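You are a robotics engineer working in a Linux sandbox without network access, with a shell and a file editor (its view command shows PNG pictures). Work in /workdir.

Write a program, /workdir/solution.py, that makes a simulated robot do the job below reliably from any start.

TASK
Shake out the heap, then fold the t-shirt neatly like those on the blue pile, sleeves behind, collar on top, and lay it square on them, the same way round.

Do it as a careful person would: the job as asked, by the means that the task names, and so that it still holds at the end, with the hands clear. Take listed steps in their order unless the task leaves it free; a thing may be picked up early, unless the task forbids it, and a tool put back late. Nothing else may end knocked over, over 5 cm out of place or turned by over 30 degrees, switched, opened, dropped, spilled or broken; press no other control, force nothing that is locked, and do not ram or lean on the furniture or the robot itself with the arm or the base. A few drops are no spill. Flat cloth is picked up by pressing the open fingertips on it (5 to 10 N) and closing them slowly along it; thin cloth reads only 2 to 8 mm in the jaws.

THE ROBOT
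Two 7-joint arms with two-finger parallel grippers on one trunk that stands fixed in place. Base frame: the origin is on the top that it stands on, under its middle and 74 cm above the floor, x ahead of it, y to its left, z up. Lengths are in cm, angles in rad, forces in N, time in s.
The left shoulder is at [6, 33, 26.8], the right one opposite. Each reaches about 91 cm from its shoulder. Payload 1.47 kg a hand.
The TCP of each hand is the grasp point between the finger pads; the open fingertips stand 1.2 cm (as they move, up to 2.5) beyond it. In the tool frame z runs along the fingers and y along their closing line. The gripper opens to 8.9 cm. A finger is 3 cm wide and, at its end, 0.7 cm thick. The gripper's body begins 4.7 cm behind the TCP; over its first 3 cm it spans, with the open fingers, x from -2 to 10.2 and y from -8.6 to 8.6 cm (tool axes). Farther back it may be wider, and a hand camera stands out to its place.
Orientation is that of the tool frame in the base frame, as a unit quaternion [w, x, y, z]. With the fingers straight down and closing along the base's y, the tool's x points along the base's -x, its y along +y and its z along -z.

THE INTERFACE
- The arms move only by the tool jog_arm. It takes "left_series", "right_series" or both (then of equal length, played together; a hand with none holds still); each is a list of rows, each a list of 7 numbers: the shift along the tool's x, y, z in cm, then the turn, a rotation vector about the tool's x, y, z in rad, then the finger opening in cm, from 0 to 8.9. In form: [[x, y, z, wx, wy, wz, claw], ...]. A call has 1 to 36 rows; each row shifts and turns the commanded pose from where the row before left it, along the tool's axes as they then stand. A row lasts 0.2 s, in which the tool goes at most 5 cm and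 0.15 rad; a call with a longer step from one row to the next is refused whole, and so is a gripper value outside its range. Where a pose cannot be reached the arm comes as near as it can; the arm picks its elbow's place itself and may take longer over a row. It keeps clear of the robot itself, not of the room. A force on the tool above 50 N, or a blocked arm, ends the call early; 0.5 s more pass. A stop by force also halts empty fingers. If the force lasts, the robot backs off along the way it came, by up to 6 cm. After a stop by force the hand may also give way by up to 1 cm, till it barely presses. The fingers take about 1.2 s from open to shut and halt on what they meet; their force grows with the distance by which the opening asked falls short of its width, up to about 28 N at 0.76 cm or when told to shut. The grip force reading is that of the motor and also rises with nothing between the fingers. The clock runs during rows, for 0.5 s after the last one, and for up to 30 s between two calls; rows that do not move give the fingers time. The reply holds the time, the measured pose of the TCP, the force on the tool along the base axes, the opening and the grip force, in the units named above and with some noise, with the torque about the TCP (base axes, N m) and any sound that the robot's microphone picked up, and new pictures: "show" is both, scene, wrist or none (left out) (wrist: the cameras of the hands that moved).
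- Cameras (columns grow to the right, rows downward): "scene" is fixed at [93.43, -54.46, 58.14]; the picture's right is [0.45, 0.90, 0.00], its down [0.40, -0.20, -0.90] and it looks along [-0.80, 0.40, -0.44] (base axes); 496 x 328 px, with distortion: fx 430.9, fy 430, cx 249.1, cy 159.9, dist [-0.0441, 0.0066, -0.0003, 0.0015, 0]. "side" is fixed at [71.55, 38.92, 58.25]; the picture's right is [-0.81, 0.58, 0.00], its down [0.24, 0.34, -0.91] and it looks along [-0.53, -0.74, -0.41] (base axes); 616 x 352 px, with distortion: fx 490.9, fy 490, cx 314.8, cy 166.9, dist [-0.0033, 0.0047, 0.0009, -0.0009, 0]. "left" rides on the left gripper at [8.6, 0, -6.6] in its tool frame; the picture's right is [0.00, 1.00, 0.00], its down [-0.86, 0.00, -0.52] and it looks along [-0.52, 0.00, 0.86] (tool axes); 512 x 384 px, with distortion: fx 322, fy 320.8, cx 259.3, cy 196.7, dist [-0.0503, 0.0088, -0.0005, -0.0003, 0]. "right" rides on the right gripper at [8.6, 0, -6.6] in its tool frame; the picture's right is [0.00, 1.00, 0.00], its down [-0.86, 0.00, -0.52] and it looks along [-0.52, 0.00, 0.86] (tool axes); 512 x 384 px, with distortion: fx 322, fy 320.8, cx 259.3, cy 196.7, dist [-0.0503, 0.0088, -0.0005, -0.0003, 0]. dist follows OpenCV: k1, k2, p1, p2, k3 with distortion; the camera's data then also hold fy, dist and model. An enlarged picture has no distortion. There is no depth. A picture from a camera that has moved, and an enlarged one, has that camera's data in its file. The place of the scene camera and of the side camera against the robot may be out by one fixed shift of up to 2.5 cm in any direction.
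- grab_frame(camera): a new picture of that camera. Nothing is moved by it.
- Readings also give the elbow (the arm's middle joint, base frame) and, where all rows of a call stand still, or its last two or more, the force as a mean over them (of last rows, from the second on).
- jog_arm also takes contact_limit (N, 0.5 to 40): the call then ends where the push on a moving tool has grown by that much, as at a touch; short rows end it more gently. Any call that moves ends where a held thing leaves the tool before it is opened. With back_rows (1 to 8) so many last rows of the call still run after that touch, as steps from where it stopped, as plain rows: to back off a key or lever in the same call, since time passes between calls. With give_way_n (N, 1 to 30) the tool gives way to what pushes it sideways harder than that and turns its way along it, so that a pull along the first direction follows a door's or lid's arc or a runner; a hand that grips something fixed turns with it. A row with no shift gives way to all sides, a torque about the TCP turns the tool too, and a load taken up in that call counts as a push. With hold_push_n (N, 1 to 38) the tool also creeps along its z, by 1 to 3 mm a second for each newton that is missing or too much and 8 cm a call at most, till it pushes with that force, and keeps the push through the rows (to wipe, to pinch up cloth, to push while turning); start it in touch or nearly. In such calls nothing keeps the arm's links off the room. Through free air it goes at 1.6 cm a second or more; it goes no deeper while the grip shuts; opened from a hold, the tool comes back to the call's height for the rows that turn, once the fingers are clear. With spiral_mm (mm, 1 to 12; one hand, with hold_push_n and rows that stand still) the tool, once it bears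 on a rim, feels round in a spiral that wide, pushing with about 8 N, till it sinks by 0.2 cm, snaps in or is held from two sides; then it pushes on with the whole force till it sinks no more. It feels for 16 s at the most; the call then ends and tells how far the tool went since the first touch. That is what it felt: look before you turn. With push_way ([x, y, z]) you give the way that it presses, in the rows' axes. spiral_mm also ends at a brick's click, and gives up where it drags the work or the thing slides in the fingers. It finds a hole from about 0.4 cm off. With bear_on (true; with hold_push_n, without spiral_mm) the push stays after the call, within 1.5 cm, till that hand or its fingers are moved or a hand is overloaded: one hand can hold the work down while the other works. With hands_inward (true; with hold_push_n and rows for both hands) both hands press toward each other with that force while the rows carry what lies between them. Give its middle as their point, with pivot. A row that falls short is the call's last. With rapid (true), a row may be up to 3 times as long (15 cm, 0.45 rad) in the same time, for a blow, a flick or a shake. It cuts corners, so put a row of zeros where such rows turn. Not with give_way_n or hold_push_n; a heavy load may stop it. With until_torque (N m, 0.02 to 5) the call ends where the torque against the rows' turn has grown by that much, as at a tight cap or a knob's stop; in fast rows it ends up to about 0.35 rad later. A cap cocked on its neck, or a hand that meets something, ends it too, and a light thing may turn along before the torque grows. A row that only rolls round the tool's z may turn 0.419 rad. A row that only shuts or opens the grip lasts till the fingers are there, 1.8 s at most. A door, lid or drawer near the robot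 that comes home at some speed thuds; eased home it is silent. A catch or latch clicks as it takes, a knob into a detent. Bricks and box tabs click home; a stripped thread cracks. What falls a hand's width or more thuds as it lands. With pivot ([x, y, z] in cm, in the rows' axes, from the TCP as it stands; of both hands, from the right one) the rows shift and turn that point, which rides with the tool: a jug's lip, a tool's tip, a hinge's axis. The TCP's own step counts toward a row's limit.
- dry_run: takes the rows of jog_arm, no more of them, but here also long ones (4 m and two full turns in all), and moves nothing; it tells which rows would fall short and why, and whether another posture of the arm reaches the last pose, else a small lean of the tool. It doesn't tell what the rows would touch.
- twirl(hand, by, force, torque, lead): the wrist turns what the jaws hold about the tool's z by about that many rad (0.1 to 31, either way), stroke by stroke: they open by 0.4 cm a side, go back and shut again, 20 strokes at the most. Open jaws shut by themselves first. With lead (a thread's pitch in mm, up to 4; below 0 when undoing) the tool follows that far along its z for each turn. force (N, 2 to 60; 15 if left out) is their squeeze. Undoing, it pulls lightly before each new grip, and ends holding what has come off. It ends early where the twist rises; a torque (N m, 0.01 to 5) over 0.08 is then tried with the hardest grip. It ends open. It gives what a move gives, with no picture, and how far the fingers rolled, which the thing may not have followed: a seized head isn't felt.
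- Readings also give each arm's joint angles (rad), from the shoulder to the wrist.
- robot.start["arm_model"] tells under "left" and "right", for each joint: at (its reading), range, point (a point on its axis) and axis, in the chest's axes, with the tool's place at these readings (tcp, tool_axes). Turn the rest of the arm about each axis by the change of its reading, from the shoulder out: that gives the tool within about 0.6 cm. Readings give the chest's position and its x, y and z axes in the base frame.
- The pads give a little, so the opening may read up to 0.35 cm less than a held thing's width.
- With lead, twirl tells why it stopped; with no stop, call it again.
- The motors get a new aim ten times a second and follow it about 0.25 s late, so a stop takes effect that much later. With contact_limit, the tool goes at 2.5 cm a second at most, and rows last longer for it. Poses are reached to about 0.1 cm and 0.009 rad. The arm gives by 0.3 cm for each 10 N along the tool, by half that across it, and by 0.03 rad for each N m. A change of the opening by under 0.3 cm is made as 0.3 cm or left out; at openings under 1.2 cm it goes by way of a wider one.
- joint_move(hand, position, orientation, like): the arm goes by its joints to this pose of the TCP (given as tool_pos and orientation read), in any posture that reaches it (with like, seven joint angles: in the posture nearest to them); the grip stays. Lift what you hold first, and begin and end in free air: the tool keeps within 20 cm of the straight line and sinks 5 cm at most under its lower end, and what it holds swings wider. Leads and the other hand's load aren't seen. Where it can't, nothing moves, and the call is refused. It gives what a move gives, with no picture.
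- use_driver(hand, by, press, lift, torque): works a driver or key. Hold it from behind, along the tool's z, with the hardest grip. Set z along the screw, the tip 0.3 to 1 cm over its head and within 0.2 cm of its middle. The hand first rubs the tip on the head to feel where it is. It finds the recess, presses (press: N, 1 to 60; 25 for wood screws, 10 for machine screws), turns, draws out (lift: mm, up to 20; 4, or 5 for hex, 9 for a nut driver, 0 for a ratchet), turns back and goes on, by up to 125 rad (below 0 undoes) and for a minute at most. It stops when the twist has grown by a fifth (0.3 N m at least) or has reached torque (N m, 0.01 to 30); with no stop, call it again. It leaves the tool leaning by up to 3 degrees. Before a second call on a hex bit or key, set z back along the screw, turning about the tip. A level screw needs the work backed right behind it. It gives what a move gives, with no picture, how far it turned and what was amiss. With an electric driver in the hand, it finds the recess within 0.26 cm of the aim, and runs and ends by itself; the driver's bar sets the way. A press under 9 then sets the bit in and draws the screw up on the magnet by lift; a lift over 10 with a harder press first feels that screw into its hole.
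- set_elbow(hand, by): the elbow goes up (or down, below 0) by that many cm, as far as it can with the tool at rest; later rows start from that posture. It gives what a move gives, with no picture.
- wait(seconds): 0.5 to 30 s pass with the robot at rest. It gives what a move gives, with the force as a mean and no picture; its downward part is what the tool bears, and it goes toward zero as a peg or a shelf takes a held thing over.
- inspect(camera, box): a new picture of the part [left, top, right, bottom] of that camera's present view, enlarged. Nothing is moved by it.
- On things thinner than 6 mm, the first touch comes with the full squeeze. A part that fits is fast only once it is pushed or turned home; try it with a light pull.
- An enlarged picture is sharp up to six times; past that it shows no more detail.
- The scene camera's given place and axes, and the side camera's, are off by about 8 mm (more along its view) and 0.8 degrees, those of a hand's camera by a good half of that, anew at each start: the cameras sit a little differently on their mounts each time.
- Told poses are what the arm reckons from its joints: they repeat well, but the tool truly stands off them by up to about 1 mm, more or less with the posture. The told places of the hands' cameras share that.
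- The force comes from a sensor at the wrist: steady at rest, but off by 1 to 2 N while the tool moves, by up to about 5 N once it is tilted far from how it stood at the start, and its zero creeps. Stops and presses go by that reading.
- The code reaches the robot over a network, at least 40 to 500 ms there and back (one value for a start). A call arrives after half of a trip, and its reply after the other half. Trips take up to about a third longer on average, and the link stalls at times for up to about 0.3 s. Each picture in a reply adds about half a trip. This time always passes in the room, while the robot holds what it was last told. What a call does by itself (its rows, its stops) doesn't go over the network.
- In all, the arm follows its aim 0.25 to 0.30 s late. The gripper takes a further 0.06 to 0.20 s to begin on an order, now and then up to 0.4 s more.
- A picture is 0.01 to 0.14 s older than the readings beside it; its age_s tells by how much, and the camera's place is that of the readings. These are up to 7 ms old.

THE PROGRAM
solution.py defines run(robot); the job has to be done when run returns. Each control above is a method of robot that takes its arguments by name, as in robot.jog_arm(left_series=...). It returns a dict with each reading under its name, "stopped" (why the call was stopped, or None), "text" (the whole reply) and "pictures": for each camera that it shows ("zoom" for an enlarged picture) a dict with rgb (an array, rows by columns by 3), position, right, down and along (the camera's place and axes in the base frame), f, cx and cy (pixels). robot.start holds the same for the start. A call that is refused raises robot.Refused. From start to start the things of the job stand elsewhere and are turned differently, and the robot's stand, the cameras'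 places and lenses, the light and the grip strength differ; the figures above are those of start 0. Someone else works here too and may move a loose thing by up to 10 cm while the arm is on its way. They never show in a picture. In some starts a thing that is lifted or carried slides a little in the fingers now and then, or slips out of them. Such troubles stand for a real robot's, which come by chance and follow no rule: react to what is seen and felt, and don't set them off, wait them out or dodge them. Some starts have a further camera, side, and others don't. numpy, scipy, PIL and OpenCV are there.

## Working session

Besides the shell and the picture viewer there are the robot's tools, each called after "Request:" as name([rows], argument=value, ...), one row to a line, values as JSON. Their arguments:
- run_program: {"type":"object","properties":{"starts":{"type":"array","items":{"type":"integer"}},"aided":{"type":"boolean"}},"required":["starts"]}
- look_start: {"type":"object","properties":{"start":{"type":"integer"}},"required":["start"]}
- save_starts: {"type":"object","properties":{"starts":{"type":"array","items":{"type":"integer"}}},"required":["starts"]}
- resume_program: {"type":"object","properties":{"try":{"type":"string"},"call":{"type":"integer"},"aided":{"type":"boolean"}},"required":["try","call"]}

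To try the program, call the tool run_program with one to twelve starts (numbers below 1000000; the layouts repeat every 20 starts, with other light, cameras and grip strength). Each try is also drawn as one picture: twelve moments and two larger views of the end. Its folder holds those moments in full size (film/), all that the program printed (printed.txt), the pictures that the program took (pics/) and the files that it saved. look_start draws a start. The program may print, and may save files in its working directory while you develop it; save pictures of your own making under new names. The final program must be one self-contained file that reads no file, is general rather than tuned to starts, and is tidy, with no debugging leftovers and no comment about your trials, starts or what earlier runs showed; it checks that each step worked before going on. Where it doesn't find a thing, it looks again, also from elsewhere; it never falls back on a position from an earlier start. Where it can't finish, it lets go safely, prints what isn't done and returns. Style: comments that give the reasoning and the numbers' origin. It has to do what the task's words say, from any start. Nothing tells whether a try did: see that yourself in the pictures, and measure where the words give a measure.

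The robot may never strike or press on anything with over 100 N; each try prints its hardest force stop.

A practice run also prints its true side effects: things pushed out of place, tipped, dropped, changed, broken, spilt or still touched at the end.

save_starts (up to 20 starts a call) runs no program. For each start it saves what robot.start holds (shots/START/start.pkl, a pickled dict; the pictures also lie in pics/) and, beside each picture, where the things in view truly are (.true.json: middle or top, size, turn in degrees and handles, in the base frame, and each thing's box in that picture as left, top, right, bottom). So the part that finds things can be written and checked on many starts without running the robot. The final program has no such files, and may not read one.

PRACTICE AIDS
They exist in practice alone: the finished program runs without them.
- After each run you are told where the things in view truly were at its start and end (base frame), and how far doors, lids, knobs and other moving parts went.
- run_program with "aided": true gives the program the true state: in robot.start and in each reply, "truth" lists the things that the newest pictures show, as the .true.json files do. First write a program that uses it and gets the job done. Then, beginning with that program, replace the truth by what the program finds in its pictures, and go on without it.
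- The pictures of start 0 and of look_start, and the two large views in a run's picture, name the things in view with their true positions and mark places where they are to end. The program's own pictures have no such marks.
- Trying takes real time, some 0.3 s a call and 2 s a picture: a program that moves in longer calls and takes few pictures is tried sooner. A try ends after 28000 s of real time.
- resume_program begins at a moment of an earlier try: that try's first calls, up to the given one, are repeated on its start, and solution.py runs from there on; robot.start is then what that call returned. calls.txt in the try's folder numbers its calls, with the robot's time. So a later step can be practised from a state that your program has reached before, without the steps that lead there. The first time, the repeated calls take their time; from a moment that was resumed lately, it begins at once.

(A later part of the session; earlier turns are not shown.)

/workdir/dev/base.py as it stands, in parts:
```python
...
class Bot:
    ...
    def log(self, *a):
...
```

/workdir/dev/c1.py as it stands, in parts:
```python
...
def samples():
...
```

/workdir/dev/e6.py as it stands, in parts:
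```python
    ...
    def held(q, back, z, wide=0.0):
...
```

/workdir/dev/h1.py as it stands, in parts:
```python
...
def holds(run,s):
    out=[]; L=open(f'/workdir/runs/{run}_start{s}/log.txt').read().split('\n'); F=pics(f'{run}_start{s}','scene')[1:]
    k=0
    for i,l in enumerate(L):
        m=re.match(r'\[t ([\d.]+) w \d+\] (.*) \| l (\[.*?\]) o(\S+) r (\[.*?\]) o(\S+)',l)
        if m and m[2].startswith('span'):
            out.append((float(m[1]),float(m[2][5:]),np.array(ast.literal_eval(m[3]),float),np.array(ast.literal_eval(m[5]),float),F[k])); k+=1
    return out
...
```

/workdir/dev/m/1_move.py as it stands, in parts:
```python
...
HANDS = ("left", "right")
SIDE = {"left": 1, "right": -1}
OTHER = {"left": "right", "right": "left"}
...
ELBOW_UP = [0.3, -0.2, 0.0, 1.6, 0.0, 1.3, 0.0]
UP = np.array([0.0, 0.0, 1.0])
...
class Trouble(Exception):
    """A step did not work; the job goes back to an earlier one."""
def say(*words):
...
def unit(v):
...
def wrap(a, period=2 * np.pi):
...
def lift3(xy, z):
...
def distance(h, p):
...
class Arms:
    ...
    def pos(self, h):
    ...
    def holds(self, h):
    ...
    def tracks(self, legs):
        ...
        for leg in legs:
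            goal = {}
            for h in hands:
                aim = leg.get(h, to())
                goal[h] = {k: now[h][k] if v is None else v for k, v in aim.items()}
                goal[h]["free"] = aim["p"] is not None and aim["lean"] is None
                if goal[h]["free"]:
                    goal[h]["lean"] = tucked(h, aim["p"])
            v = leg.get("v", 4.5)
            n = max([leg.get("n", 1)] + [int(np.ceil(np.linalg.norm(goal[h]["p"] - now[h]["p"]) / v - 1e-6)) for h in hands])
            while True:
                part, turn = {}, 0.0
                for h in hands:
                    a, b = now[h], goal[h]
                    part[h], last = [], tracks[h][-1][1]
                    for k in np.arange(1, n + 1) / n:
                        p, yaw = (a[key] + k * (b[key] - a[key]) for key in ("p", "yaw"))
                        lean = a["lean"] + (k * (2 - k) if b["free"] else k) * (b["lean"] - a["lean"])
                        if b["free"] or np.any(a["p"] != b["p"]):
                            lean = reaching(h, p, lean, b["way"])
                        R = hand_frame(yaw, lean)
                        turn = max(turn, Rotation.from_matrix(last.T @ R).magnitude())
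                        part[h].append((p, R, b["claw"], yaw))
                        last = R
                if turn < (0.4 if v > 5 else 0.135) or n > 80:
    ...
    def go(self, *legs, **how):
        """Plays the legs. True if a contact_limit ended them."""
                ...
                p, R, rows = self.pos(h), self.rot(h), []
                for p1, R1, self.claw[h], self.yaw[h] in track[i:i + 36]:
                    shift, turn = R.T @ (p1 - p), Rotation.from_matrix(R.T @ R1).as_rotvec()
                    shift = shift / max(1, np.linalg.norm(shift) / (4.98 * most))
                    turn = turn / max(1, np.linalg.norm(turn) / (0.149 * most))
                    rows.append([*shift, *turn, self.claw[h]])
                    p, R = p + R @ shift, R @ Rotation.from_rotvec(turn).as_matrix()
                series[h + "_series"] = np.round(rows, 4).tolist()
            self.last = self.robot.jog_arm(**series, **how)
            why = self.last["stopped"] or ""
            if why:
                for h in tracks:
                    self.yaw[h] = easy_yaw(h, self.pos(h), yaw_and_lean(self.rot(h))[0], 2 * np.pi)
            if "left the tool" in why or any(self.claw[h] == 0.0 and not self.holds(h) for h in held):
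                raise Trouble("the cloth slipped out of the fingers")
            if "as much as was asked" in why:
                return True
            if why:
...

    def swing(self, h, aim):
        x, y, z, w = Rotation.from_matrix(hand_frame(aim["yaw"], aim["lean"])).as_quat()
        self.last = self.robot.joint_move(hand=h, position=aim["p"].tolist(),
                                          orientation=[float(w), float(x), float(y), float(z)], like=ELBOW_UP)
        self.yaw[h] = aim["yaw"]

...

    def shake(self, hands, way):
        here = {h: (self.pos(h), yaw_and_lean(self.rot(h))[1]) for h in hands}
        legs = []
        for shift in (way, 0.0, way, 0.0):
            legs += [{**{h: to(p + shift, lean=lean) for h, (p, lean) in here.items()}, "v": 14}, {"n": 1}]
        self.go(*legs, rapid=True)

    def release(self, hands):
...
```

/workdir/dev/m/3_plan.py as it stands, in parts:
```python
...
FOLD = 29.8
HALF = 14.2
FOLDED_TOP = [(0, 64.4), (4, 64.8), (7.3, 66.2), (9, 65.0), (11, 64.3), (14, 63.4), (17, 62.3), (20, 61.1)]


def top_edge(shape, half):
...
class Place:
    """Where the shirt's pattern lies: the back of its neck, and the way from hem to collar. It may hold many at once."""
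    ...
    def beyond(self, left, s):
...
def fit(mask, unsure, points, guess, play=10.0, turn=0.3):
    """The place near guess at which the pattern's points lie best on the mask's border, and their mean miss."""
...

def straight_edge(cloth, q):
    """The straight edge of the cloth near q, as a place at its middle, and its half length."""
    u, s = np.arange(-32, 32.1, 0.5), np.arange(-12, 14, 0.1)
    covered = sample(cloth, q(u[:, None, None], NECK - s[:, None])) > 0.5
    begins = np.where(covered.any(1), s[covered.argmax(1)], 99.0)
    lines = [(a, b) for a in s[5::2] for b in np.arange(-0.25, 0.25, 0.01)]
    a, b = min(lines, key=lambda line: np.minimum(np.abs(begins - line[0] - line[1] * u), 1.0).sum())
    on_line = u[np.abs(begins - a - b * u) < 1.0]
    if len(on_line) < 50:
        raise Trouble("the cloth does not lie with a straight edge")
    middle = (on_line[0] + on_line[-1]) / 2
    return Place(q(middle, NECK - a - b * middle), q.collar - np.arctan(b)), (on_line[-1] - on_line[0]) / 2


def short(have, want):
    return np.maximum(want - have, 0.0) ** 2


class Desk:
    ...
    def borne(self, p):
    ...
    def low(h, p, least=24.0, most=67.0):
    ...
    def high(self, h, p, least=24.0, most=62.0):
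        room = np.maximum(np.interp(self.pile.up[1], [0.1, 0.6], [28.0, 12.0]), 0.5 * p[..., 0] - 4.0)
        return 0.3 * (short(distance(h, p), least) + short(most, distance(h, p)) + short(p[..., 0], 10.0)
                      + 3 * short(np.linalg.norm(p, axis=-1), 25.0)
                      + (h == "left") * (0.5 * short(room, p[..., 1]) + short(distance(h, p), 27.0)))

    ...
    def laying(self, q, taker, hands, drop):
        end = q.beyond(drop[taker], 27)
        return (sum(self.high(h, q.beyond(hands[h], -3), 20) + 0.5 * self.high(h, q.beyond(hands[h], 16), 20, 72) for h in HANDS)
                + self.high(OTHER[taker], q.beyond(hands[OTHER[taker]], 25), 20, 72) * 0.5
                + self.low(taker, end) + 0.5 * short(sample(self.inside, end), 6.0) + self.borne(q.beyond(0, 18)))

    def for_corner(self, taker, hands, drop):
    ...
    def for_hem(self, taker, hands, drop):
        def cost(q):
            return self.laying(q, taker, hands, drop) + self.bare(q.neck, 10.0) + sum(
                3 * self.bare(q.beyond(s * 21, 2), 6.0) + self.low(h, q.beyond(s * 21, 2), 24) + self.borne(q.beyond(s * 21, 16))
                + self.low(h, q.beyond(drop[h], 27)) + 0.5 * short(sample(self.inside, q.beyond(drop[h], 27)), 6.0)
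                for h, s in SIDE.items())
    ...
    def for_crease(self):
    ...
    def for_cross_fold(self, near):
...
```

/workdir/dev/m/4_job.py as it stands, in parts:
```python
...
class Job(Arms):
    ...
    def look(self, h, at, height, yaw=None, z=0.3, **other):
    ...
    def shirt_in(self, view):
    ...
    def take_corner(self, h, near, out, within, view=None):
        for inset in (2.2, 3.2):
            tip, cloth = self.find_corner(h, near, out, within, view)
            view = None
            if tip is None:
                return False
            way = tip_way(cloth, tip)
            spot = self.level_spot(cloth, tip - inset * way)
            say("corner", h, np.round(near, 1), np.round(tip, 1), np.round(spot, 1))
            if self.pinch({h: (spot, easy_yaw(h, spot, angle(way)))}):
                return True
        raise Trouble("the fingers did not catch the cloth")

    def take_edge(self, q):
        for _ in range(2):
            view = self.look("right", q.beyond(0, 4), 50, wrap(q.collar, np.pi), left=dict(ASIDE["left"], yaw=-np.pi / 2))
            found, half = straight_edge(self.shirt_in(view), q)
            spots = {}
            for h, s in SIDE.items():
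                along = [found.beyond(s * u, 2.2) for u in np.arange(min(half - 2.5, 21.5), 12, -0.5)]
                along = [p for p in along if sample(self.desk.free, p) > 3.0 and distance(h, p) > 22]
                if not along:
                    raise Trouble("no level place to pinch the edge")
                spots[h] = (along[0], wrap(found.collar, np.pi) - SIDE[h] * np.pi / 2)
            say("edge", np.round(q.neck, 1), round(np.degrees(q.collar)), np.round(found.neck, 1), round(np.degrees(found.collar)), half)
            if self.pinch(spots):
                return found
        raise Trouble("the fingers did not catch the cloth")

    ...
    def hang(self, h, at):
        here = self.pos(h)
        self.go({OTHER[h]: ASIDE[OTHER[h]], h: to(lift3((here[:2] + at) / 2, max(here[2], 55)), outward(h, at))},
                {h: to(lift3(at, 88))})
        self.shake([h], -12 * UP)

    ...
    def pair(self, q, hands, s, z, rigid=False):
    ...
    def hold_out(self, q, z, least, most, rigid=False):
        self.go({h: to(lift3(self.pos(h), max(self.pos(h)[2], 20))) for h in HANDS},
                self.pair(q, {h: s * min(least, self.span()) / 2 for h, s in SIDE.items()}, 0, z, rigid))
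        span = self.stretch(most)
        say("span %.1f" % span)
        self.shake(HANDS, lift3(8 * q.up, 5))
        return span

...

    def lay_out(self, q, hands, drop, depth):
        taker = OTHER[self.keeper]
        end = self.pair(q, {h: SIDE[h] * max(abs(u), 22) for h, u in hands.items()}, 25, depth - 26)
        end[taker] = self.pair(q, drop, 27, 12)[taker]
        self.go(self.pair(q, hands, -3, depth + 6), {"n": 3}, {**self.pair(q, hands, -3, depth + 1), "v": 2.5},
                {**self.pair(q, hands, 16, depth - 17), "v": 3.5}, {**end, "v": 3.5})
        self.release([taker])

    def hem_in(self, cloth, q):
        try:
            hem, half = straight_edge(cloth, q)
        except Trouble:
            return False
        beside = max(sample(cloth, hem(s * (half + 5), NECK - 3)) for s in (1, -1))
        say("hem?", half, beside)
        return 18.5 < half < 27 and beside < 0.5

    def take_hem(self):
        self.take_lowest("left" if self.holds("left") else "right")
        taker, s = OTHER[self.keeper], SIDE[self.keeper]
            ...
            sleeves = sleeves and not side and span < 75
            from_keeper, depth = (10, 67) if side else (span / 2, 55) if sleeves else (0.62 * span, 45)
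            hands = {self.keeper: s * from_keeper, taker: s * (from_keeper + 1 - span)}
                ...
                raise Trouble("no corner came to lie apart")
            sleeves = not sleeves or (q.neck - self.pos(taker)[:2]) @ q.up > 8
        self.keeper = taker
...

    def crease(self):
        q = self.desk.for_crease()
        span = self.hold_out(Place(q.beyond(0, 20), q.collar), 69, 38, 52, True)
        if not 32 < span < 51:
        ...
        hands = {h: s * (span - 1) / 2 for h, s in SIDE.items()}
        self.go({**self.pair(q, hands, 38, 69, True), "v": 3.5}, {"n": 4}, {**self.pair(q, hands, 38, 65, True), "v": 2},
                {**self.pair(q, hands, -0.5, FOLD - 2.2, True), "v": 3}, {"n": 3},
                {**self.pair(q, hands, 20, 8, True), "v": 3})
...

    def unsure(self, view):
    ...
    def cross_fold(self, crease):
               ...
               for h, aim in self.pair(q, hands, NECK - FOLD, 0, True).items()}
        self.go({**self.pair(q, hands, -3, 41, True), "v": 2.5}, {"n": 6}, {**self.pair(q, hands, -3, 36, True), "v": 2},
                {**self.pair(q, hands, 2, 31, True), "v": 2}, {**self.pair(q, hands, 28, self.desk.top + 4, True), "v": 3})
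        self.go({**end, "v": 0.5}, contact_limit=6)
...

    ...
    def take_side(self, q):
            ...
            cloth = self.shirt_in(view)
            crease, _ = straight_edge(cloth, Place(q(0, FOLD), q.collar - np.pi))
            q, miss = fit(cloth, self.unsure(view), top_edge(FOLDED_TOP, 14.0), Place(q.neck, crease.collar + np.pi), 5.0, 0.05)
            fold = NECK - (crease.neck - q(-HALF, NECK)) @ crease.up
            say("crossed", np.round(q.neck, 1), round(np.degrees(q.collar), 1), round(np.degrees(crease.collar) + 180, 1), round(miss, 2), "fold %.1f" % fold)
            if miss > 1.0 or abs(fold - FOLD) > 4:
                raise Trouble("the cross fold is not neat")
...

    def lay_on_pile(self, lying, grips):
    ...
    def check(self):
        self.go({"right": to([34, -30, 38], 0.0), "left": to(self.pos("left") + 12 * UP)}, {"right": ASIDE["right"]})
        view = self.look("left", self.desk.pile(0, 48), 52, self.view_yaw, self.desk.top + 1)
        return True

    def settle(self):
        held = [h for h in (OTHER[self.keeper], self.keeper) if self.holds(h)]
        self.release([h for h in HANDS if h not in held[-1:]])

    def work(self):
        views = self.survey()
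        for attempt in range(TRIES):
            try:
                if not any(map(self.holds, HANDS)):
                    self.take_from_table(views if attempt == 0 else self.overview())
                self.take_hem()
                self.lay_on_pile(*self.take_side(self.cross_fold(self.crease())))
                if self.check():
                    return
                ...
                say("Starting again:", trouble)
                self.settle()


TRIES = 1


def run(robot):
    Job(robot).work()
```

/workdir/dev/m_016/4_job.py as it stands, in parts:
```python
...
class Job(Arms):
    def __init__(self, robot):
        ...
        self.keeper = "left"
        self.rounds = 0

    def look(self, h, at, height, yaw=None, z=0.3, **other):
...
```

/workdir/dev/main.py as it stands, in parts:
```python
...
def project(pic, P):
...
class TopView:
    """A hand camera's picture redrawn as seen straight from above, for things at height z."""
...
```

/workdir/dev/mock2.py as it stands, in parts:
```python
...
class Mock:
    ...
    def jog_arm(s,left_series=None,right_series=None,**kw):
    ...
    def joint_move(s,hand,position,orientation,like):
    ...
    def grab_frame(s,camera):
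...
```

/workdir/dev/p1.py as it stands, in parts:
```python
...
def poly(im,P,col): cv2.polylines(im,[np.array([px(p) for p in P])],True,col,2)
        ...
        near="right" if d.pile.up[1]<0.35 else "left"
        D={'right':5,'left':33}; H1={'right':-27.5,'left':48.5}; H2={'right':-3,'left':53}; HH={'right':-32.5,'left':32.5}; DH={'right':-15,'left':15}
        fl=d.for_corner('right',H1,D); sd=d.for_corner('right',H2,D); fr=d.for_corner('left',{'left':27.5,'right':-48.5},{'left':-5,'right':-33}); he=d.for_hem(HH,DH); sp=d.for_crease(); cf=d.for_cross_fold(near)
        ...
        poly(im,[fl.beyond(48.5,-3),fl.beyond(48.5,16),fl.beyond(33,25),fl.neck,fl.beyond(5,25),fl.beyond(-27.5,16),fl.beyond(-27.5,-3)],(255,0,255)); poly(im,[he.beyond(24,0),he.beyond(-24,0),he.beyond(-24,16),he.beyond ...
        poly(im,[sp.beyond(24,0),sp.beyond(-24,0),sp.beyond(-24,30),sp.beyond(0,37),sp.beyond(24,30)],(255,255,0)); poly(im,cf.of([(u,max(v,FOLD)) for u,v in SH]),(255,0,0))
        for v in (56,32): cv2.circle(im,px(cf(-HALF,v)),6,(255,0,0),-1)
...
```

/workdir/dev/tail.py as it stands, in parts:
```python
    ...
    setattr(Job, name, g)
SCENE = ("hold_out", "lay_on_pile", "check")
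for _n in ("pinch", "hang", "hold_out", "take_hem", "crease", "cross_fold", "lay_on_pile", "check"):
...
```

View /workdir/v/o.jpg

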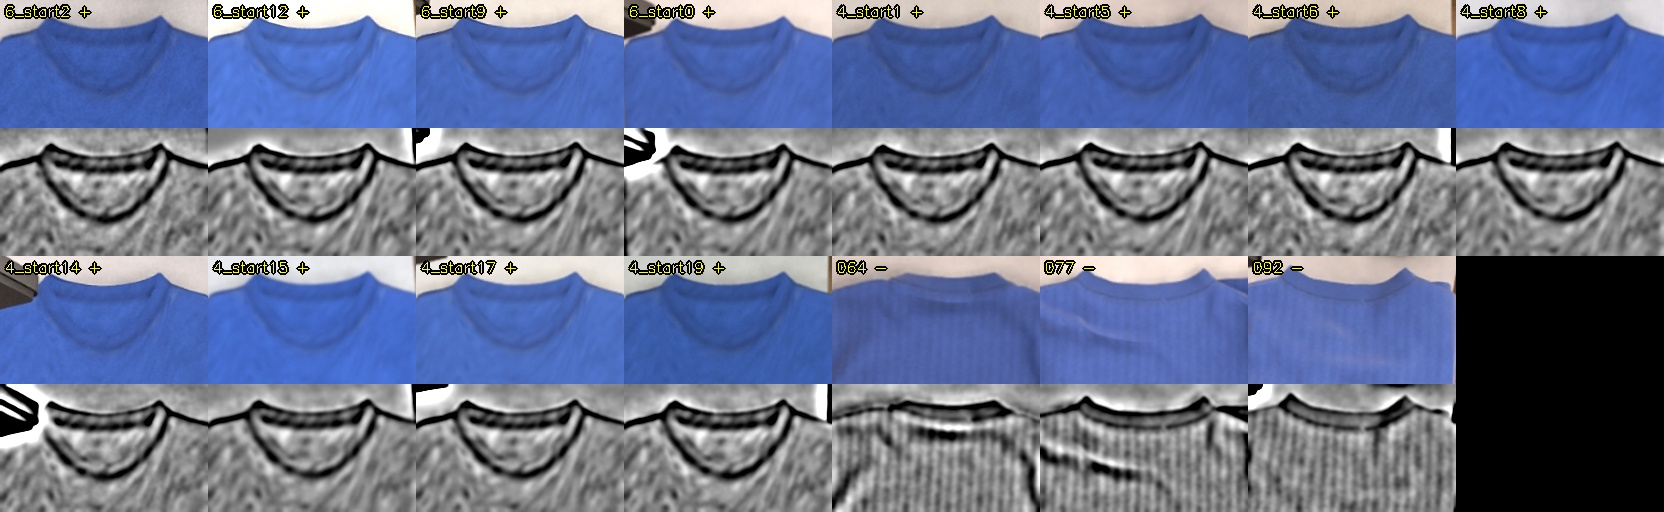

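```bash
cd /workdir/dev; python3 - <<'E'
s=open('m/1_move.py').read()
s=s.replace('''            v = leg.get("v", 4.5)
''','''            v = leg.get("v", 4.5) * (2 / np.pi if "calm" in leg else 1)
''')
s=s.replace('''                    for k in np.arange(1, n + 1) / n:
''','''                    steps = np.arange(1, n + 1) / n
                    for k in (1 - np.cos(np.pi * steps)) / 2 if "calm" in leg else steps:
''')
s=s.replace('''            self.last = self.robot.jog_arm(**series, **how)
''','''            self.call(self.robot.jog_arm, **series, **how)
''')
s=s.replace('''    def swing(self, h, aim):''','''    def call(self, control, **arguments):
        try:
            self.last = control(**arguments)
        except self.robot.Refused as refusal:
            raise Trouble(str(refusal)) from None

    def glide(self, aims):
        self.go({**aims, "calm": True, "n": 13}, {"n": 2})

    def swing(self, h, aim):''')
s=s.replace('''        self.last = self.robot.joint_move(hand=h, position=aim["p"].tolist(),
                                          orientation=[float(w), float(x), float(y), float(z)], like=ELBOW_UP)
''','''        self.call(self.robot.joint_move, hand=h, position=aim["p"].tolist(),
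                  orientation=[float(w), float(x), float(y), float(z)], like=ELBOW_UP)
''')
s=s.replace('''    def shake(self, hands, way):''','''    def shake(self, hands):''').replace("for shift in (way, 0.0, way, 0.0):","for shift in (-12 * UP, 0.0, -12 * UP, 0.0):")
open('m/1_move.py','w').write(s)

s=open('m/3_plan.py').read()
s=s.replace('''        end = q.beyond(drop[taker], 27)
        return (sum(self.high(h, q.beyond(hands[h], -3), 20) + 0.5 * self.high(h, q.beyond(hands[h], 16), 20, 72) for h in HANDS)
                + self.high(OTHER[taker], q.beyond(hands[OTHER[taker]], 25), 20, 72) * 0.5
''','''        end = q.beyond(drop[taker], LAID)
        return (sum(self.high(h, q.beyond(hands[h], -3), 20) + 0.5 * self.high(h, q.beyond(hands[h], 16), 20, 72) for h in HANDS)
                + self.high(OTHER[taker], q.beyond(hands[OTHER[taker]], LAID), 20, 72) * 0.5
''')
s=s.replace("self.low(h, q.beyond(s * 21, 2), 24) + self.borne(q.beyond(s * 21, 16))","2 * self.low(h, q.beyond(s * 21, 0), 24) + self.borne(q.beyond(s * 21, 16))")
s=s.replace("q.beyond(drop[h], 27)","q.beyond(drop[h], LAID)")
s=s.replace("HALF = 14.2\n","HALF = 14.2\nLAID = 27.0\n")
s=s.replace('''def short(have''','''def neckline(view, q):
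    """How clearly the front's low neckline shows near q, and where the neck then lies."""
    u, v = np.meshgrid(np.arange(-16, 16, 0.125), np.arange(48, 70, 0.125), indexing="ij")
    at = project(view.pic, lift3(q(u[..., None], v[..., None]), view.z)).astype(np.float32)
    light = np.log(cv2.remap(view.pic["rgb"][..., 2].astype(np.float32), at[..., 0], at[..., 1], cv2.INTER_LINEAR) + 5)
    dark = cv2.GaussianBlur(light, (0, 0), 6) - cv2.GaussianBlur(light, (0, 0), 1.5)
    du, dv, bend, x = np.meshgrid(np.arange(-4, 4.1, 0.25), np.arange(-4, 3.1, 0.25), np.arange(0.08, 0.135, 0.01),
                                  np.arange(-6, 6.1, 0.25), indexing="ij")
    along = ndimage.map_coordinates(dark, [(x + du + 16) * 8, (56.8 + dv + bend * x * x - 48) * 8], order=1)
    clear = np.percentile(along, 25, axis=-1)
    best = np.unravel_index(np.argmax(clear), clear.shape)
    return float(clear[best]), np.array([du[best][0], dv[best][0]])


def short(have''')
open('m/3_plan.py','w').write(s)

s=open('m/4_job.py').read()
s=s.replace("self.shake([h], -12 * UP)","self.shake([h])").replace("self.shake(HANDS, lift3(8 * q.up, 5))","self.shake(HANDS)")
a=s.index("    def lay_out(self"); b=s.index("    def hem_in(self")
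s=s[:a]+'''    def lay_out(self, q, hands, drop, most, least):
        taker = OTHER[self.keeper]
        end = self.pair(q, {h: SIDE[h] * max(abs(u), 22) for h, u in hands.items()}, LAID - 2, max(least - 26, 20))
        end[taker] = self.pair(q, drop, LAID, 12)[taker]
        steep = (most - least) / 3
        self.glide(self.pair(q, hands, -steep, most + 4))
        self.go({**self.pair(q, hands, -steep, most + 1), "v": 2}, {**self.pair(q, hands, 0, least + 1), "v": 3},
                {**self.pair(q, hands, 16, least - 14), "v": 3.5}, {**end, "v": 3.5})
        self.release([taker])

'''+s[b:]
a=s.index("            from_keeper, depth ="); b=s.index("            sleeves = not sleeves or")
s=s[:a]+'''            from_keeper, most, least = (14, 68, 52) if side else (span / 2, 57, 57) if sleeves else (0.62 * span, 52, 38)
            hands = {self.keeper: s * from_keeper, taker: s * (from_keeper + 1 - span)}
            drop = {self.keeper: s * 15, taker: -s * (15 if side or sleeves else 0)}
            q = self.desk.for_hem(taker, hands, drop) if sleeves else self.desk.for_corner(taker, hands, drop)
            self.lay_out(q, hands, drop, most, least)
            middle = Place(q.beyond((hands[taker] + hands[self.keeper]) / 2, 0), q.collar)
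            view = self.look(taker, (middle.neck + q.neck) / 2 - 3 * q.up, 50, wrap(q.collar, np.pi), 0.7)
            if self.hem_in(self.shirt_in(view), middle):
                self.go({self.keeper: self.pair(middle, drop, LAID, 12)[self.keeper], "v": 3.5})
                self.release([self.keeper])
                return self.take_edge(middle)
            out = unit(q.beyond(-s * 0.3 * (not side), -1) - q.neck)
            if not self.take_corner(taker, (middle.neck + q.neck) / 2, out, 30, view):
                raise Trouble("no corner came to lie apart")
'''+s[b:]
s=s.replace('''            say("corner", h,''','''            if self.holds(OTHER[h]) and np.linalg.norm(spot - self.pos(OTHER[h])[:2]) < 18:
                return False
            say("corner", h,''')
s=s.replace("and distance(h, p) > 22]","and distance(h, p) > 19]")
s=s.replace('''        self.go({**self.pair(q, hands, 38, 69, True), "v": 3.5}, {"n": 4}, {**self.pair(q, hands, 38, 65, True), "v": 2},
''','''        self.glide(self.pair(q, hands, 38, 69, True))
        self.go({**self.pair(q, hands, 38, 65, True), "v": 2},
''')
s=s.replace('''        self.go({**self.pair(q, hands, -3, 41, True), "v": 2.5}, {"n": 6}, {**self.pair(q, hands, -3, 36, True), "v": 2},
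''','''        self.glide(self.pair(q, hands, -3, 41, True))
        self.go({**self.pair(q, hands, -3, 36, True), "v": 2},
''')
s=s.replace('''"fold %.1f" % fold)
''','''"fold %.1f" % fold, neckline(view, q))
''')
s=s.replace('''self.desk.top + 1)
        return True''','''self.desk.top + 1)
        say("final", neckline(view, self.desk.pile))
        return True''')
s=s.replace('''        self.release([h for h in HANDS if h not in held[-1:]])
''','''        try:
            self.release([h for h in HANDS if h not in held[-1:]])
        except Trouble as trouble:
            say("While letting go:", trouble)
''')
s=s.replace('''        self.rounds = 0
''','')
s=s.replace('''    def crease(self):
        q = self.desk.for_crease()
''','''    def crease(self):
        q = self.desk.for_crease()
''')
s=s.replace('''                self.take_hem()
                self.lay_on_pile(*self.take_side(self.cross_fold(self.crease())))
''','''                stage = "hem"
                self.take_hem()
                stage = "fold"
                lying = self.cross_fold(self.crease())
                stage = "pile"
                self.lay_on_pile(*self.take_side(lying))
''')
s=s.replace('''                self.settle()
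''','''                self.settle()
                if stage == "fold":
                    self.keeper = "right" if self.holds("left") else "left"
''')
s=s.replace('''            try:
                if not any(map''','''            stage = "heap"
            try:
                if not any(map''')
s=s.replace("TRIES = 1","TRIES = 4")
open('m/4_job.py','w').write(s)
s=open('tail.py').read()
s=s.replace('''def run(robot):''','''_go = Arms.go
def _capped(self, *a, **k):
    if self.last["t"] > CAP: raise RuntimeError("dev time cap")
    return _go(self, *a, **k)
Arms.go = _capped
_glide = Arms.glide
def _gl(self, aims):
    _glide(self, aims); say("glided"); self.robot.grab_frame(camera="scene")
Arms.glide = _gl
CAP = 340
def run(robot):''').replace('SCENE = ("hold_out", "lay_on_pile", "check")','SCENE = ("lay_on_pile", "check")')
open('tail.py','w').write(s)
s=open('h1.py').read()
s=s.replace("""        if m and m[2].startswith('span'):
            out.append((float(m[1]),float(m[2][5:]),np.array(ast.literal_eval(m[3]),float),np.array(ast.literal_eval(m[5]),float),F[k])); k+=1""","""        if m and (m[2].startswith('- lay_on') or m[2].startswith('- check')): k+=1
        if m and m[2].startswith('glided'):
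            l,r=np.array(ast.literal_eval(m[3]),float),np.array(ast.literal_eval(m[5]),float)
            out.append((float(m[1]),np.linalg.norm(l-r),l,r,F[k])); k+=1""")
open('h1.py','w').write(s)
E
./mk tail.py; python3 - <<'E'
exec(open('/workdir/dev/c1.py').read().split("if __name__")[0])
import time
for lab,p,q,z in samples():
    t=time.time(); print(lab,neckline(TopView(p,z),q),round(time.time()-t,2))
E
python3 mock2.py 9 2 12 17 | grep -v "pan 1[56]" | cut -c1-130
```

```text
9
   33 28 take_hem/lay_out/call ik 0.0 0.0 pan 115 gap 33 pole 12 dq 0.12 j7 0.5 [53  6 26] [ 50 -31  12]
   calls 77 t 248
2
   2 8 survey/call ik 0.0 0 pan 13 gap 50 pole 28 dq 0.15 j7 1.7 [35 28 12] [ 40 -30  56]
   73 31 lay_on_pile/call ik 0.0 0.0 pan 29 gap 13 pole 20 dq 0.21 j7 1.2 [52 19 57] [26 20 57]
   74 32 lay_on_pile/call ik 0.0 0.0 pan 26 gap 13 pole 17 dq 0.31 j7 1.2 [51 12  6] [26 13  6]
   calls 77 t 242
12
   73 32 lay_on_pile/call ik 0.0 0.0 pan 32 gap 13 pole 22 dq 0.18 j7 1.2 [61 19 57] [36 20 57]
   74 32 lay_on_pile/call ik 0.0 0.0 pan 131 gap 14 pole 22 dq 0.14 j7 1.0 [61 12  6] [36 13  6]
   75 9 lay_on_pile/call ik 0.0 0.0 pan 49 gap 13 pole 25 dq 0.19 j7 0.8 [61  9 24] [36 10 24]
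   calls 77 t 243
17
   23 25 take_hem/lay_out/call ik 0.0 0.0 pan 14 gap 30 pole 21 dq 0.17 j7 1.5 [47 21 20] [ 60 -17  12]
   33 26 take_hem/lay_out/call ik 0.0 0.0 pan 121 gap 11 pole 10 dq 0.18 j7 0.4 [  9 -15  26] [ 22 -50  12]
   34 5 take_hem/lay_out/release/call ik 0 0.0 pan 122 gap 10 pole 10 dq 0.13 j7 0.0 [  9 -15  26] [ 22 -50  24]
   35 10 take_hem/look/call ik 0 0.0 pan 122 gap 11 pole 10 dq 0.07 j7 0.6 [  9 -15  26] [ 38 -33  40]
   36 11 take_hem/take_corner/pinch/call ik 0 0.0 pan 122 gap 12 pole 10 dq 0.12 j7 0.6 [  9 -15  26] [ 39 -26   7]
   37 9 take_hem/take_corner/pinch/call ik 0 0.0 pan 122 gap 12 pole 10 dq 0.02 j7 0.3 [  9 -15  26] [ 39 -26   3]
   38 5 take_hem/take_corner/pinch/call ik 0 0.0 pan 122 gap 12 pole 10 dq 0.01 j7 0.2 [  9 -15  26] [ 39 -26   3]
   39 25 take_hem/hold_out/call ik 0.0 0.0 pan 20 gap 12 pole 10 dq 0.17 j7 0.4 [30 -7 62] [ 30 -47  62]
   52 27 crease/hold_out/call ik 0.0 0.0 pan 14 gap 27 pole 23 dq 0.31 j7 1.7 [43 12 69] [ 48 -26  69]
   56 34 crease/call ik 0.0 0.0 pan 14 gap 30 pole 25 dq 0.14 j7 1.6 [43 15  8] [ 49 -29   8]
   59 17 crease/take_edge/pinch/call ik 0.0 0.0 pan 13 gap 26 pole 20 dq 0.19 j7 1.4 [25 11  7] [ 31 -31   7]
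   62 11 cross_fold/call ik 0.0 0.0 pan 13 gap 28 pole 26 dq 0.25 j7 1.6 [33 12 42] [ 39 -29  42]
   69 6 take_side/look/call ik 0.0 0 pan 131 gap 26 pole 13 dq 0.08 j7 2.1 [ 29 -17  42] [ 36 -53  42]
   calls 77 t 248Traceback (most recent call last):
  File "<stdin>", line 1, in <module>
  File "<string>", line 1
    exec(open('/workdir/dev/p1.py').read().split("
                                                 ^
SyntaxError: unterminated string literal (detected at line 1)
```

```bash
cd /workdir/dev; python3 - <<'E'
s=open('m/3_plan.py').read()
s=s.replace("""self.high(OTHER[taker], q.beyond(hands[OTHER[taker]], LAID), 20, 72) * 0.5""","""self.high(keeper, q.beyond(SIDE[keeper] * max(abs(hands[keeper]), 22), LAID - 2), 20, 72)""")
s=s.replace("""        end = q.beyond(drop[taker], LAID)
""","""        keeper, end = OTHER[taker], q.beyond(drop[taker], LAID)
""")
s=s.replace("self.high(h, q.beyond(hands[h], -3), 20)","self.high(h, q.beyond(hands[h], -4), 20)")
s=s.replace("short(most, distance(h, p)) + short(p[..., 0], 10.0)","short(most, distance(h, p)) + 3 * short(p[..., 0], 17.0)")
open('m/3_plan.py','w').write(s)
E
./mk tail.py; cat > c2.py <<'E'
exec(open('/workdir/dev/c1.py').read().rsplit("if __name__",1)[0])
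import time
for lab,p,q,z in samples():
    t=time.time(); print(lab,neckline(TopView(p,z),q),round(time.time()-t,2))
E
python3 c2.py; python3 mock2.py 9 17 0 14 4 | grep -v "pan 1[3456]" | cut -c1-130
```

```text
6_start2 + (0.057431887835264206, array([ 0.  , -0.25])) 0.05
6_start12 + (0.05005960538983345, array([ 0.  , -0.25])) 0.05
6_start9 + (0.05464749410748482, array([ 0.  , -0.25])) 0.05
6_start0 + (0.05223017558455467, array([ 0.  , -0.25])) 0.05
4_start1 + (0.053456567227840424, array([-0.25, -0.25])) 0.05
4_start5 + (0.0530562549829483, array([-0.25, -0.25])) 0.05
4_start6 + (0.05269751697778702, array([-0.25, -0.25])) 0.05
4_start8 + (0.04965324327349663, array([-0.25,  0.  ])) 0.05
4_start14 + (0.052939318120479584, array([ 0. , -0.5])) 0.05
4_start15 + (0.047790832817554474, array([-0.25, -0.25])) 0.05
4_start17 + (0.051145363599061966, array([-0.25, -0.25])) 0.05
4_start19 + (0.05752868577837944, array([-0.25, -0.25])) 0.05
064 - (-0.003056926652789116, array([ 1., -4.])) 0.05
077 - (0.004522724077105522, array([-2.25, -0.5 ])) 0.05
092 - (0.0005457877996377647, array([ 1., -4.])) 0.05
9
   33 28 take_hem/lay_out/call ik 0.0 0.0 pan 115 gap 33 pole 13 dq 0.12 j7 0.5 [54  6 26] [ 51 -31  12]
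    Starting again: the cloth does not lie with a straight edge
   calls 70 t 218
17
   calls 77 t 248
0
    Starting again: the cloth does not lie with a straight edge
   calls 70 t 217
14
   42 27 take_hem/lay_out/call ik 0.0 0.0 pan 115 gap 33 pole 13 dq 0.11 j7 0.6 [54  9 26] [ 56 -28  12]
   calls 86 t 273
4
   calls 77 t 248
```

```bash
cd /workdir/dev; ALL=1 python3 mock2.py 9 | sed -n 20,70p | cut -c1-130 | grep -B8 -A2 Starting;  ALL=1 python3 mock2.py 9 | grep "lay_out\|glide"| cut -c1-130
```

```text
   22 15 take_hem/lay_out/glide/call ik 0.0 0.0 pan 117 gap 40 pole 18 dq 0.09 j7 1.3 [21 13 56] [ 34 -49  56]
   23 26 take_hem/lay_out/call ik 0.0 0.0 pan 15 gap 31 pole 22 dq 0.16 j7 1.3 [50 19 20] [ 60 -19  12]
   24 5 take_hem/lay_out/release/call ik 0 0.0 pan 118 gap 30 pole 33 dq 0.08 j7 1.3 [50 19 20] [ 60 -19  24]
   32 15 take_hem/lay_out/glide/call ik 0.0 0.0 pan 15 gap 35 pole 13 dq 0.09 j7 0.4 [23  3 72] [ 15 -50  72]
   33 28 take_hem/lay_out/call ik 0.0 0.0 pan 115 gap 33 pole 13 dq 0.12 j7 0.5 [54  6 26] [ 51 -31  12]
   34 5 take_hem/lay_out/release/call ik 0 0.0 pan 124 gap 32 pole 31 dq 0.09 j7 0.0 [54  6 26] [ 51 -31  24]
   42 15 take_hem/lay_out/glide/call ik 0.0 0.0 pan 16 gap 41 pole 19 dq 0.08 j7 0.7 [22 17 61] [ 31 -48  61]
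   43 21 take_hem/lay_out/call ik 0.0 0.0 pan 115 gap 43 pole 21 dq 0.10 j7 0.7 [47 20 31] [ 56 -27  12]
   44 5 take_hem/lay_out/release/call ik 0 0.0 pan 117 gap 43 pole 34 dq 0.08 j7 0.7 [47 20 31] [ 56 -27  24]
   55 15 crease/glide/call ik 0.0 0.0 pan 117 gap 33 pole 32 dq 0.08 j7 1.6 [67 12 69] [ 67 -32  69]
   64 15 cross_fold/glide/call ik 0.0 0.0 pan 119 gap 28 pole 22 dq 0.09 j7 1.5 [32 16 41] [ 11 -21  41]
```

```bash
cd /workdir/dev; python3 - <<'E'
s=open('p1.py').read()
a=s.index("        D={'right'"); b=s.index("        poly(im,[sp.beyond")
s=s[:a]+'''        H1={'right':-24,'left':40}; H2={'right':-40,'left':14}; HH={'right':-32.5,'left':32.5}; DH={'right':-15,'left':15}
        fl=d.for_corner('right',H1,{'right':0,'left':15}); sd=d.for_corner('right',H2,DH); he=d.for_hem('right',HH,DH); sp=d.for_crease(); cf=d.for_cross_fold(near)
        print(s,'flap',f(fl),'side',f(sd),'hem',f(he),'crease',f(sp),'cross',f(cf))
        poly(im,[fl.neck,fl.beyond(40,25),fl.beyond(0,27),fl.beyond(-24,16)],(255,0,255)); poly(im,[he.beyond(24,0),he.beyond(-24,0),he.beyond(-24,16),he.beyond(-15,27),he.beyond(15,27),he.beyond(24,16)],(0,160,0))
'''+s[b:]
open('p1.py','w').write(s)
E
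python3 p1.py 0 9 17 14 2 12 5 19
```

```text
0 flap ([32, -24], 192) side ([26, -6], 176) hem ([26, -14], 188) crease ([26, -10], 188) cross ([25, 1], 150)
9 flap ([34, -26], 192) side ([26, -12], 172) hem ([27, -16], 188) crease ([29, -10], 180) cross ([24, -4], 150)
17 flap ([33, -24], 192) side ([31, -22], 220) hem ([26, -14], 188) crease ([26, -10], 188) cross ([23, -2], 150)
14 flap ([33, -27], 184) side ([29, -14], 180) hem ([27, -19], 184) crease ([29, -16], 180) cross ([26, -3], 154)
2 flap ([50, -20], -8) side ([27, -4], 180) hem ([53, -13], 12) crease ([28, -13], 184) cross ([22, -3], 186)
12 flap ([55, -23], 0) side ([54, -6], 0) hem ([32, -13], 176) crease ([29, -13], 180) cross ([23, 3], 169)
5 flap ([55, -23], 0) side ([54, -6], 0) hem ([33, -14], 180) crease ([29, -14], 180) cross ([24, -3], 192)
19 flap ([50, -20], -8) side ([27, -4], 180) hem ([53, -14], 12) crease ([26, -11], 188) cross ([22, 2], 173)
```

View /workdir/v/o.jpg

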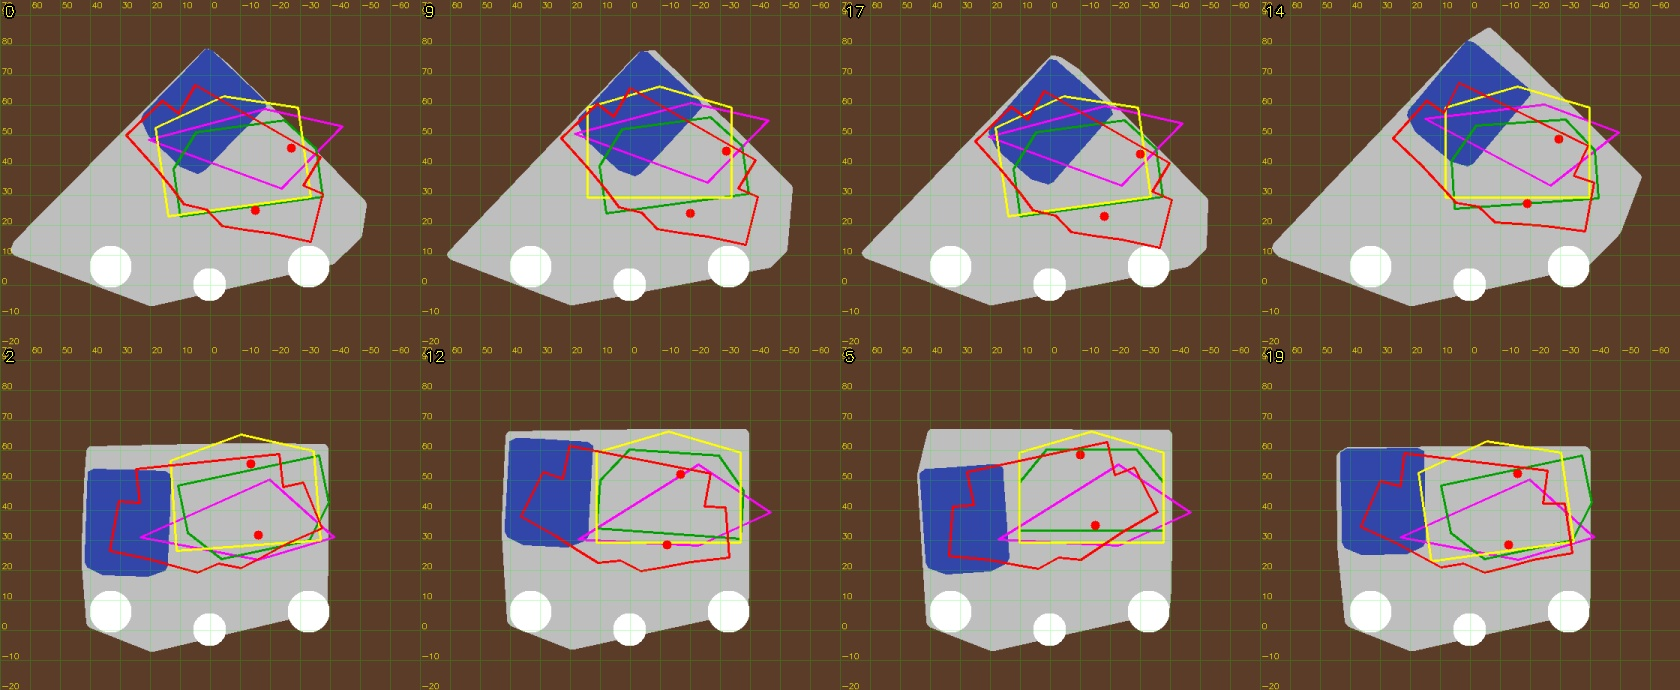

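```bash
cd /workdir/dev; python3 - <<'E'
s=open('m/3_plan.py').read()
s=s.replace("def straight_edge(cloth, q):","def straight_edge(cloth, q, least=25.0):").replace("if len(on_line) < 50:","if len(on_line) < 2 * least:")
open('m/3_plan.py','w').write(s)
s=open('m/4_job.py').read()
s=s.replace('''            crease, _ = straight_edge(cloth, Place(q(0, FOLD), q.collar - np.pi))
            q, miss = fit(cloth, self.unsure(view), top_edge(FOLDED_TOP, 14.0), Place(q.neck, crease.collar + np.pi), 5.0, 0.05)
''','''            crease, half = straight_edge(cloth, Place(q(0, FOLD), q.collar - np.pi), 10.0)
            guess = Place(q.neck, crease.collar + np.pi) if half > 10 else q
            q, miss = fit(cloth, self.unsure(view), top_edge(FOLDED_TOP, 14.0), guess, 5.0, 0.05)
''')
open('m/4_job.py','w').write(s)
E
./mk tail.py; python3 mock2.py 9 0 | grep -v "pan 1[3456]" | cut -c1-130
```

```text
9
   33 28 take_hem/lay_out/call ik 0.0 0.0 pan 115 gap 33 pole 13 dq 0.12 j7 0.5 [54  6 26] [ 51 -31  12]
   calls 77 t 248
0
   calls 77 t 247
```

Request:
run_program(starts=[2,9,12,0,5,19], aided=true)

```text
start 2: the program ran to its end; ended at 340 s after 108 calls; force stops 0; side effects: cook tee is still touched; picture: runs/018_start2/film.png
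truly, at the start (base frame, cm): blue t-shirt middle [47.7, -9.5, 4.4], its own corners (two of the hem, then the upper outer ends) [[57.1, -8.4, 0.5], [46.7, -11.5, 0.2], [55.4, 3.5, 1.2], [54.7, -15.4, 0.1]], the middle of its top edge [36.5, -6.6, 0.4], 12% lying open; folded blue t-shirt middle [35.0, 27.3, 2.9], turned 88.0 degrees; folded blue t-shirt middle [33.3, 27.2, 0.9], turned 86.0 degrees
truly, at the end (base frame, cm): blue t-shirt middle [30.8, -14.2, 38.7], its own corners (two of the hem, then the upper outer ends) [[35.3, -38.6, 57.1], [38.4, -13.6, 41.5], [31.8, 9.3, 18.1], [38.6, -3.7, 30.6]], the middle of its top edge [33.4, 3.9, 56.2], 18% lying open

start 9: the program ran to its end; ended at 294 s after 107 calls; force stops 0; side effects: none; picture: runs/018_start9/film.png
truly, at the start (base frame, cm): blue t-shirt middle [34.1, -31.6, 4.4], its own corners (two of the hem, then the upper outer ends) [[42.2, -36.5, 0.5], [32.1, -32.5, 0.2], [48.2, -26.1, 1.2], [36.0, -40.5, 0.1]], the middle of its top edge [27.1, -22.3, 0.4], 12% lying open; folded blue t-shirt middle [55.9, -2.3, 2.9], turned 47.0 degrees; folded blue t-shirt middle [54.3, -1.6, 0.9], turned 45.0 degrees
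truly, at the end (base frame, cm): blue t-shirt middle [44.9, -9.3, 3.0], its own corners (two of the hem, then the upper outer ends) [[28.4, -41.4, 0.2], [19.8, -33.9, 0.2], [38.6, 16.1, 0.1], [44.5, 6.0, 4.0]], the middle of its top edge [61.1, 7.2, 6.1], 53% lying open

start 12: the program ran to its end; ended at 346 s after 115 calls; force stops 0; side effects: cook tee is still touched; picture: runs/018_start12/film.png
truly, at the start (base frame, cm): blue t-shirt middle [46.7, -12.5, 4.4], its own corners (two of the hem, then the upper outer ends) [[56.1, -12.7, 0.5], [45.4, -14.3, 0.2], [56.0, -0.6, 1.2], [52.9, -19.2, 0.1]], the middle of its top edge [36.0, -8.2, 0.4], 12% lying open; folded blue t-shirt middle [45.0, 27.0, 2.9], turned 87.0 degrees; folded blue t-shirt middle [43.4, 27.1, 0.9], turned 84.0 degrees
truly, at the end (base frame, cm): blue t-shirt middle [31.7, 8.1, 14.0], its own corners (two of the hem, then the upper outer ends) [[32.9, -12.0, 0.1], [30.7, 12.1, 1.7], [31.4, 15.8, 48.6], [36.5, -0.4, 0.1]], the middle of its top edge [28.8, 7.1, 15.5], 14% lying open; folded blue t-shirt middle [43.4, 27.1, 0.9], turned 84.0 degrees; folded blue t-shirt middle [45.0, 27.0, 2.9], turned 87.0 degrees

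start 0: the program ran to its end; ended at 343 s after 109 calls; force stops 0; side effects: cook tee is still touched; picture: runs/018_start0/film.png
truly, at the start (base frame, cm): blue t-shirt middle [33.0, -25.4, 4.4], its own corners (two of the hem, then the upper outer ends) [[40.4, -31.2, 0.5], [30.9, -26.1, 0.2], [47.7, -21.5, 1.2], [33.9, -34.5, 0.1]], the middle of its top edge [27.1, -15.4, 0.4], 12% lying open; folded blue t-shirt middle [56.6, 3.1, 2.9], turned 46.0 degrees; folded blue t-shirt middle [55.0, 3.9, 0.9], turned 44.0 degrees
truly, at the end (base frame, cm): blue t-shirt middle [33.1, -19.2, 46.3], its own corners (two of the hem, then the upper outer ends) [[27.3, -53.1, 48.5], [30.5, -25.0, 59.5], [39.7, -9.1, 15.4], [31.7, -3.4, 42.7]], the middle of its top edge [30.1, 5.9, 44.6], 17% lying open

start 5: the program ran to its end; ended at 55 s after 24 calls; force stops 0; side effects: cook tee is still touched; picture: runs/018_start5/film.png
truly, at the start (base frame, cm): blue t-shirt middle [51.7, -10.5, 4.4], its own corners (two of the hem, then the upper outer ends) [[61.1, -9.5, 0.4], [50.6, -12.4, 0.2], [59.5, 2.5, 1.2], [58.6, -16.3, 0.1]], the middle of its top edge [40.5, -7.4, 0.4], 12% lying open; folded blue t-shirt middle [36.1, 28.3, 2.9], turned 94.0 degrees; folded blue t-shirt middle [34.6, 27.4, 0.9], turned 91.0 degrees
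truly, at the end (base frame, cm): blue t-shirt middle [51.2, -12.4, 9.1], its own corners (two of the hem, then the upper outer ends) [[61.3, -9.6, 0.3], [51.6, -11.5, 0.2], [52.4, -3.9, 31.3], [58.6, -16.3, 0.1]], the middle of its top edge [52.5, -3.5, 5.3], 11% lying open

start 19: the program ran to its end; ended at 343 s after 115 calls; force stops 0; side effects: cook tee is still touched; picture: runs/018_start19/film.png
truly, at the start (base frame, cm): blue t-shirt middle [36.5, -9.2, 4.4], its own corners (two of the hem, then the upper outer ends) [[45.7, -7.3, 0.5], [35.6, -11.2, 0.2], [43.1, 4.5, 1.2], [43.9, -14.4, 0.1]], the middle of its top edge [25.1, -7.1, 0.4], 12% lying open; folded blue t-shirt middle [42.2, 28.8, 2.9], turned 91.0 degrees; folded blue t-shirt middle [40.5, 28.3, 0.9], turned 89.0 degrees
truly, at the end (base frame, cm): blue t-shirt middle [26.7, -15.8, 45.7], its own corners (two of the hem, then the upper outer ends) [[21.5, 11.4, 69.4], [22.3, 17.6, 28.7], [29.4, -26.6, 9.9], [25.9, -33.5, 68.4]], the middle of its top edge [33.0, -29.7, 40.7], 11% lying open
```

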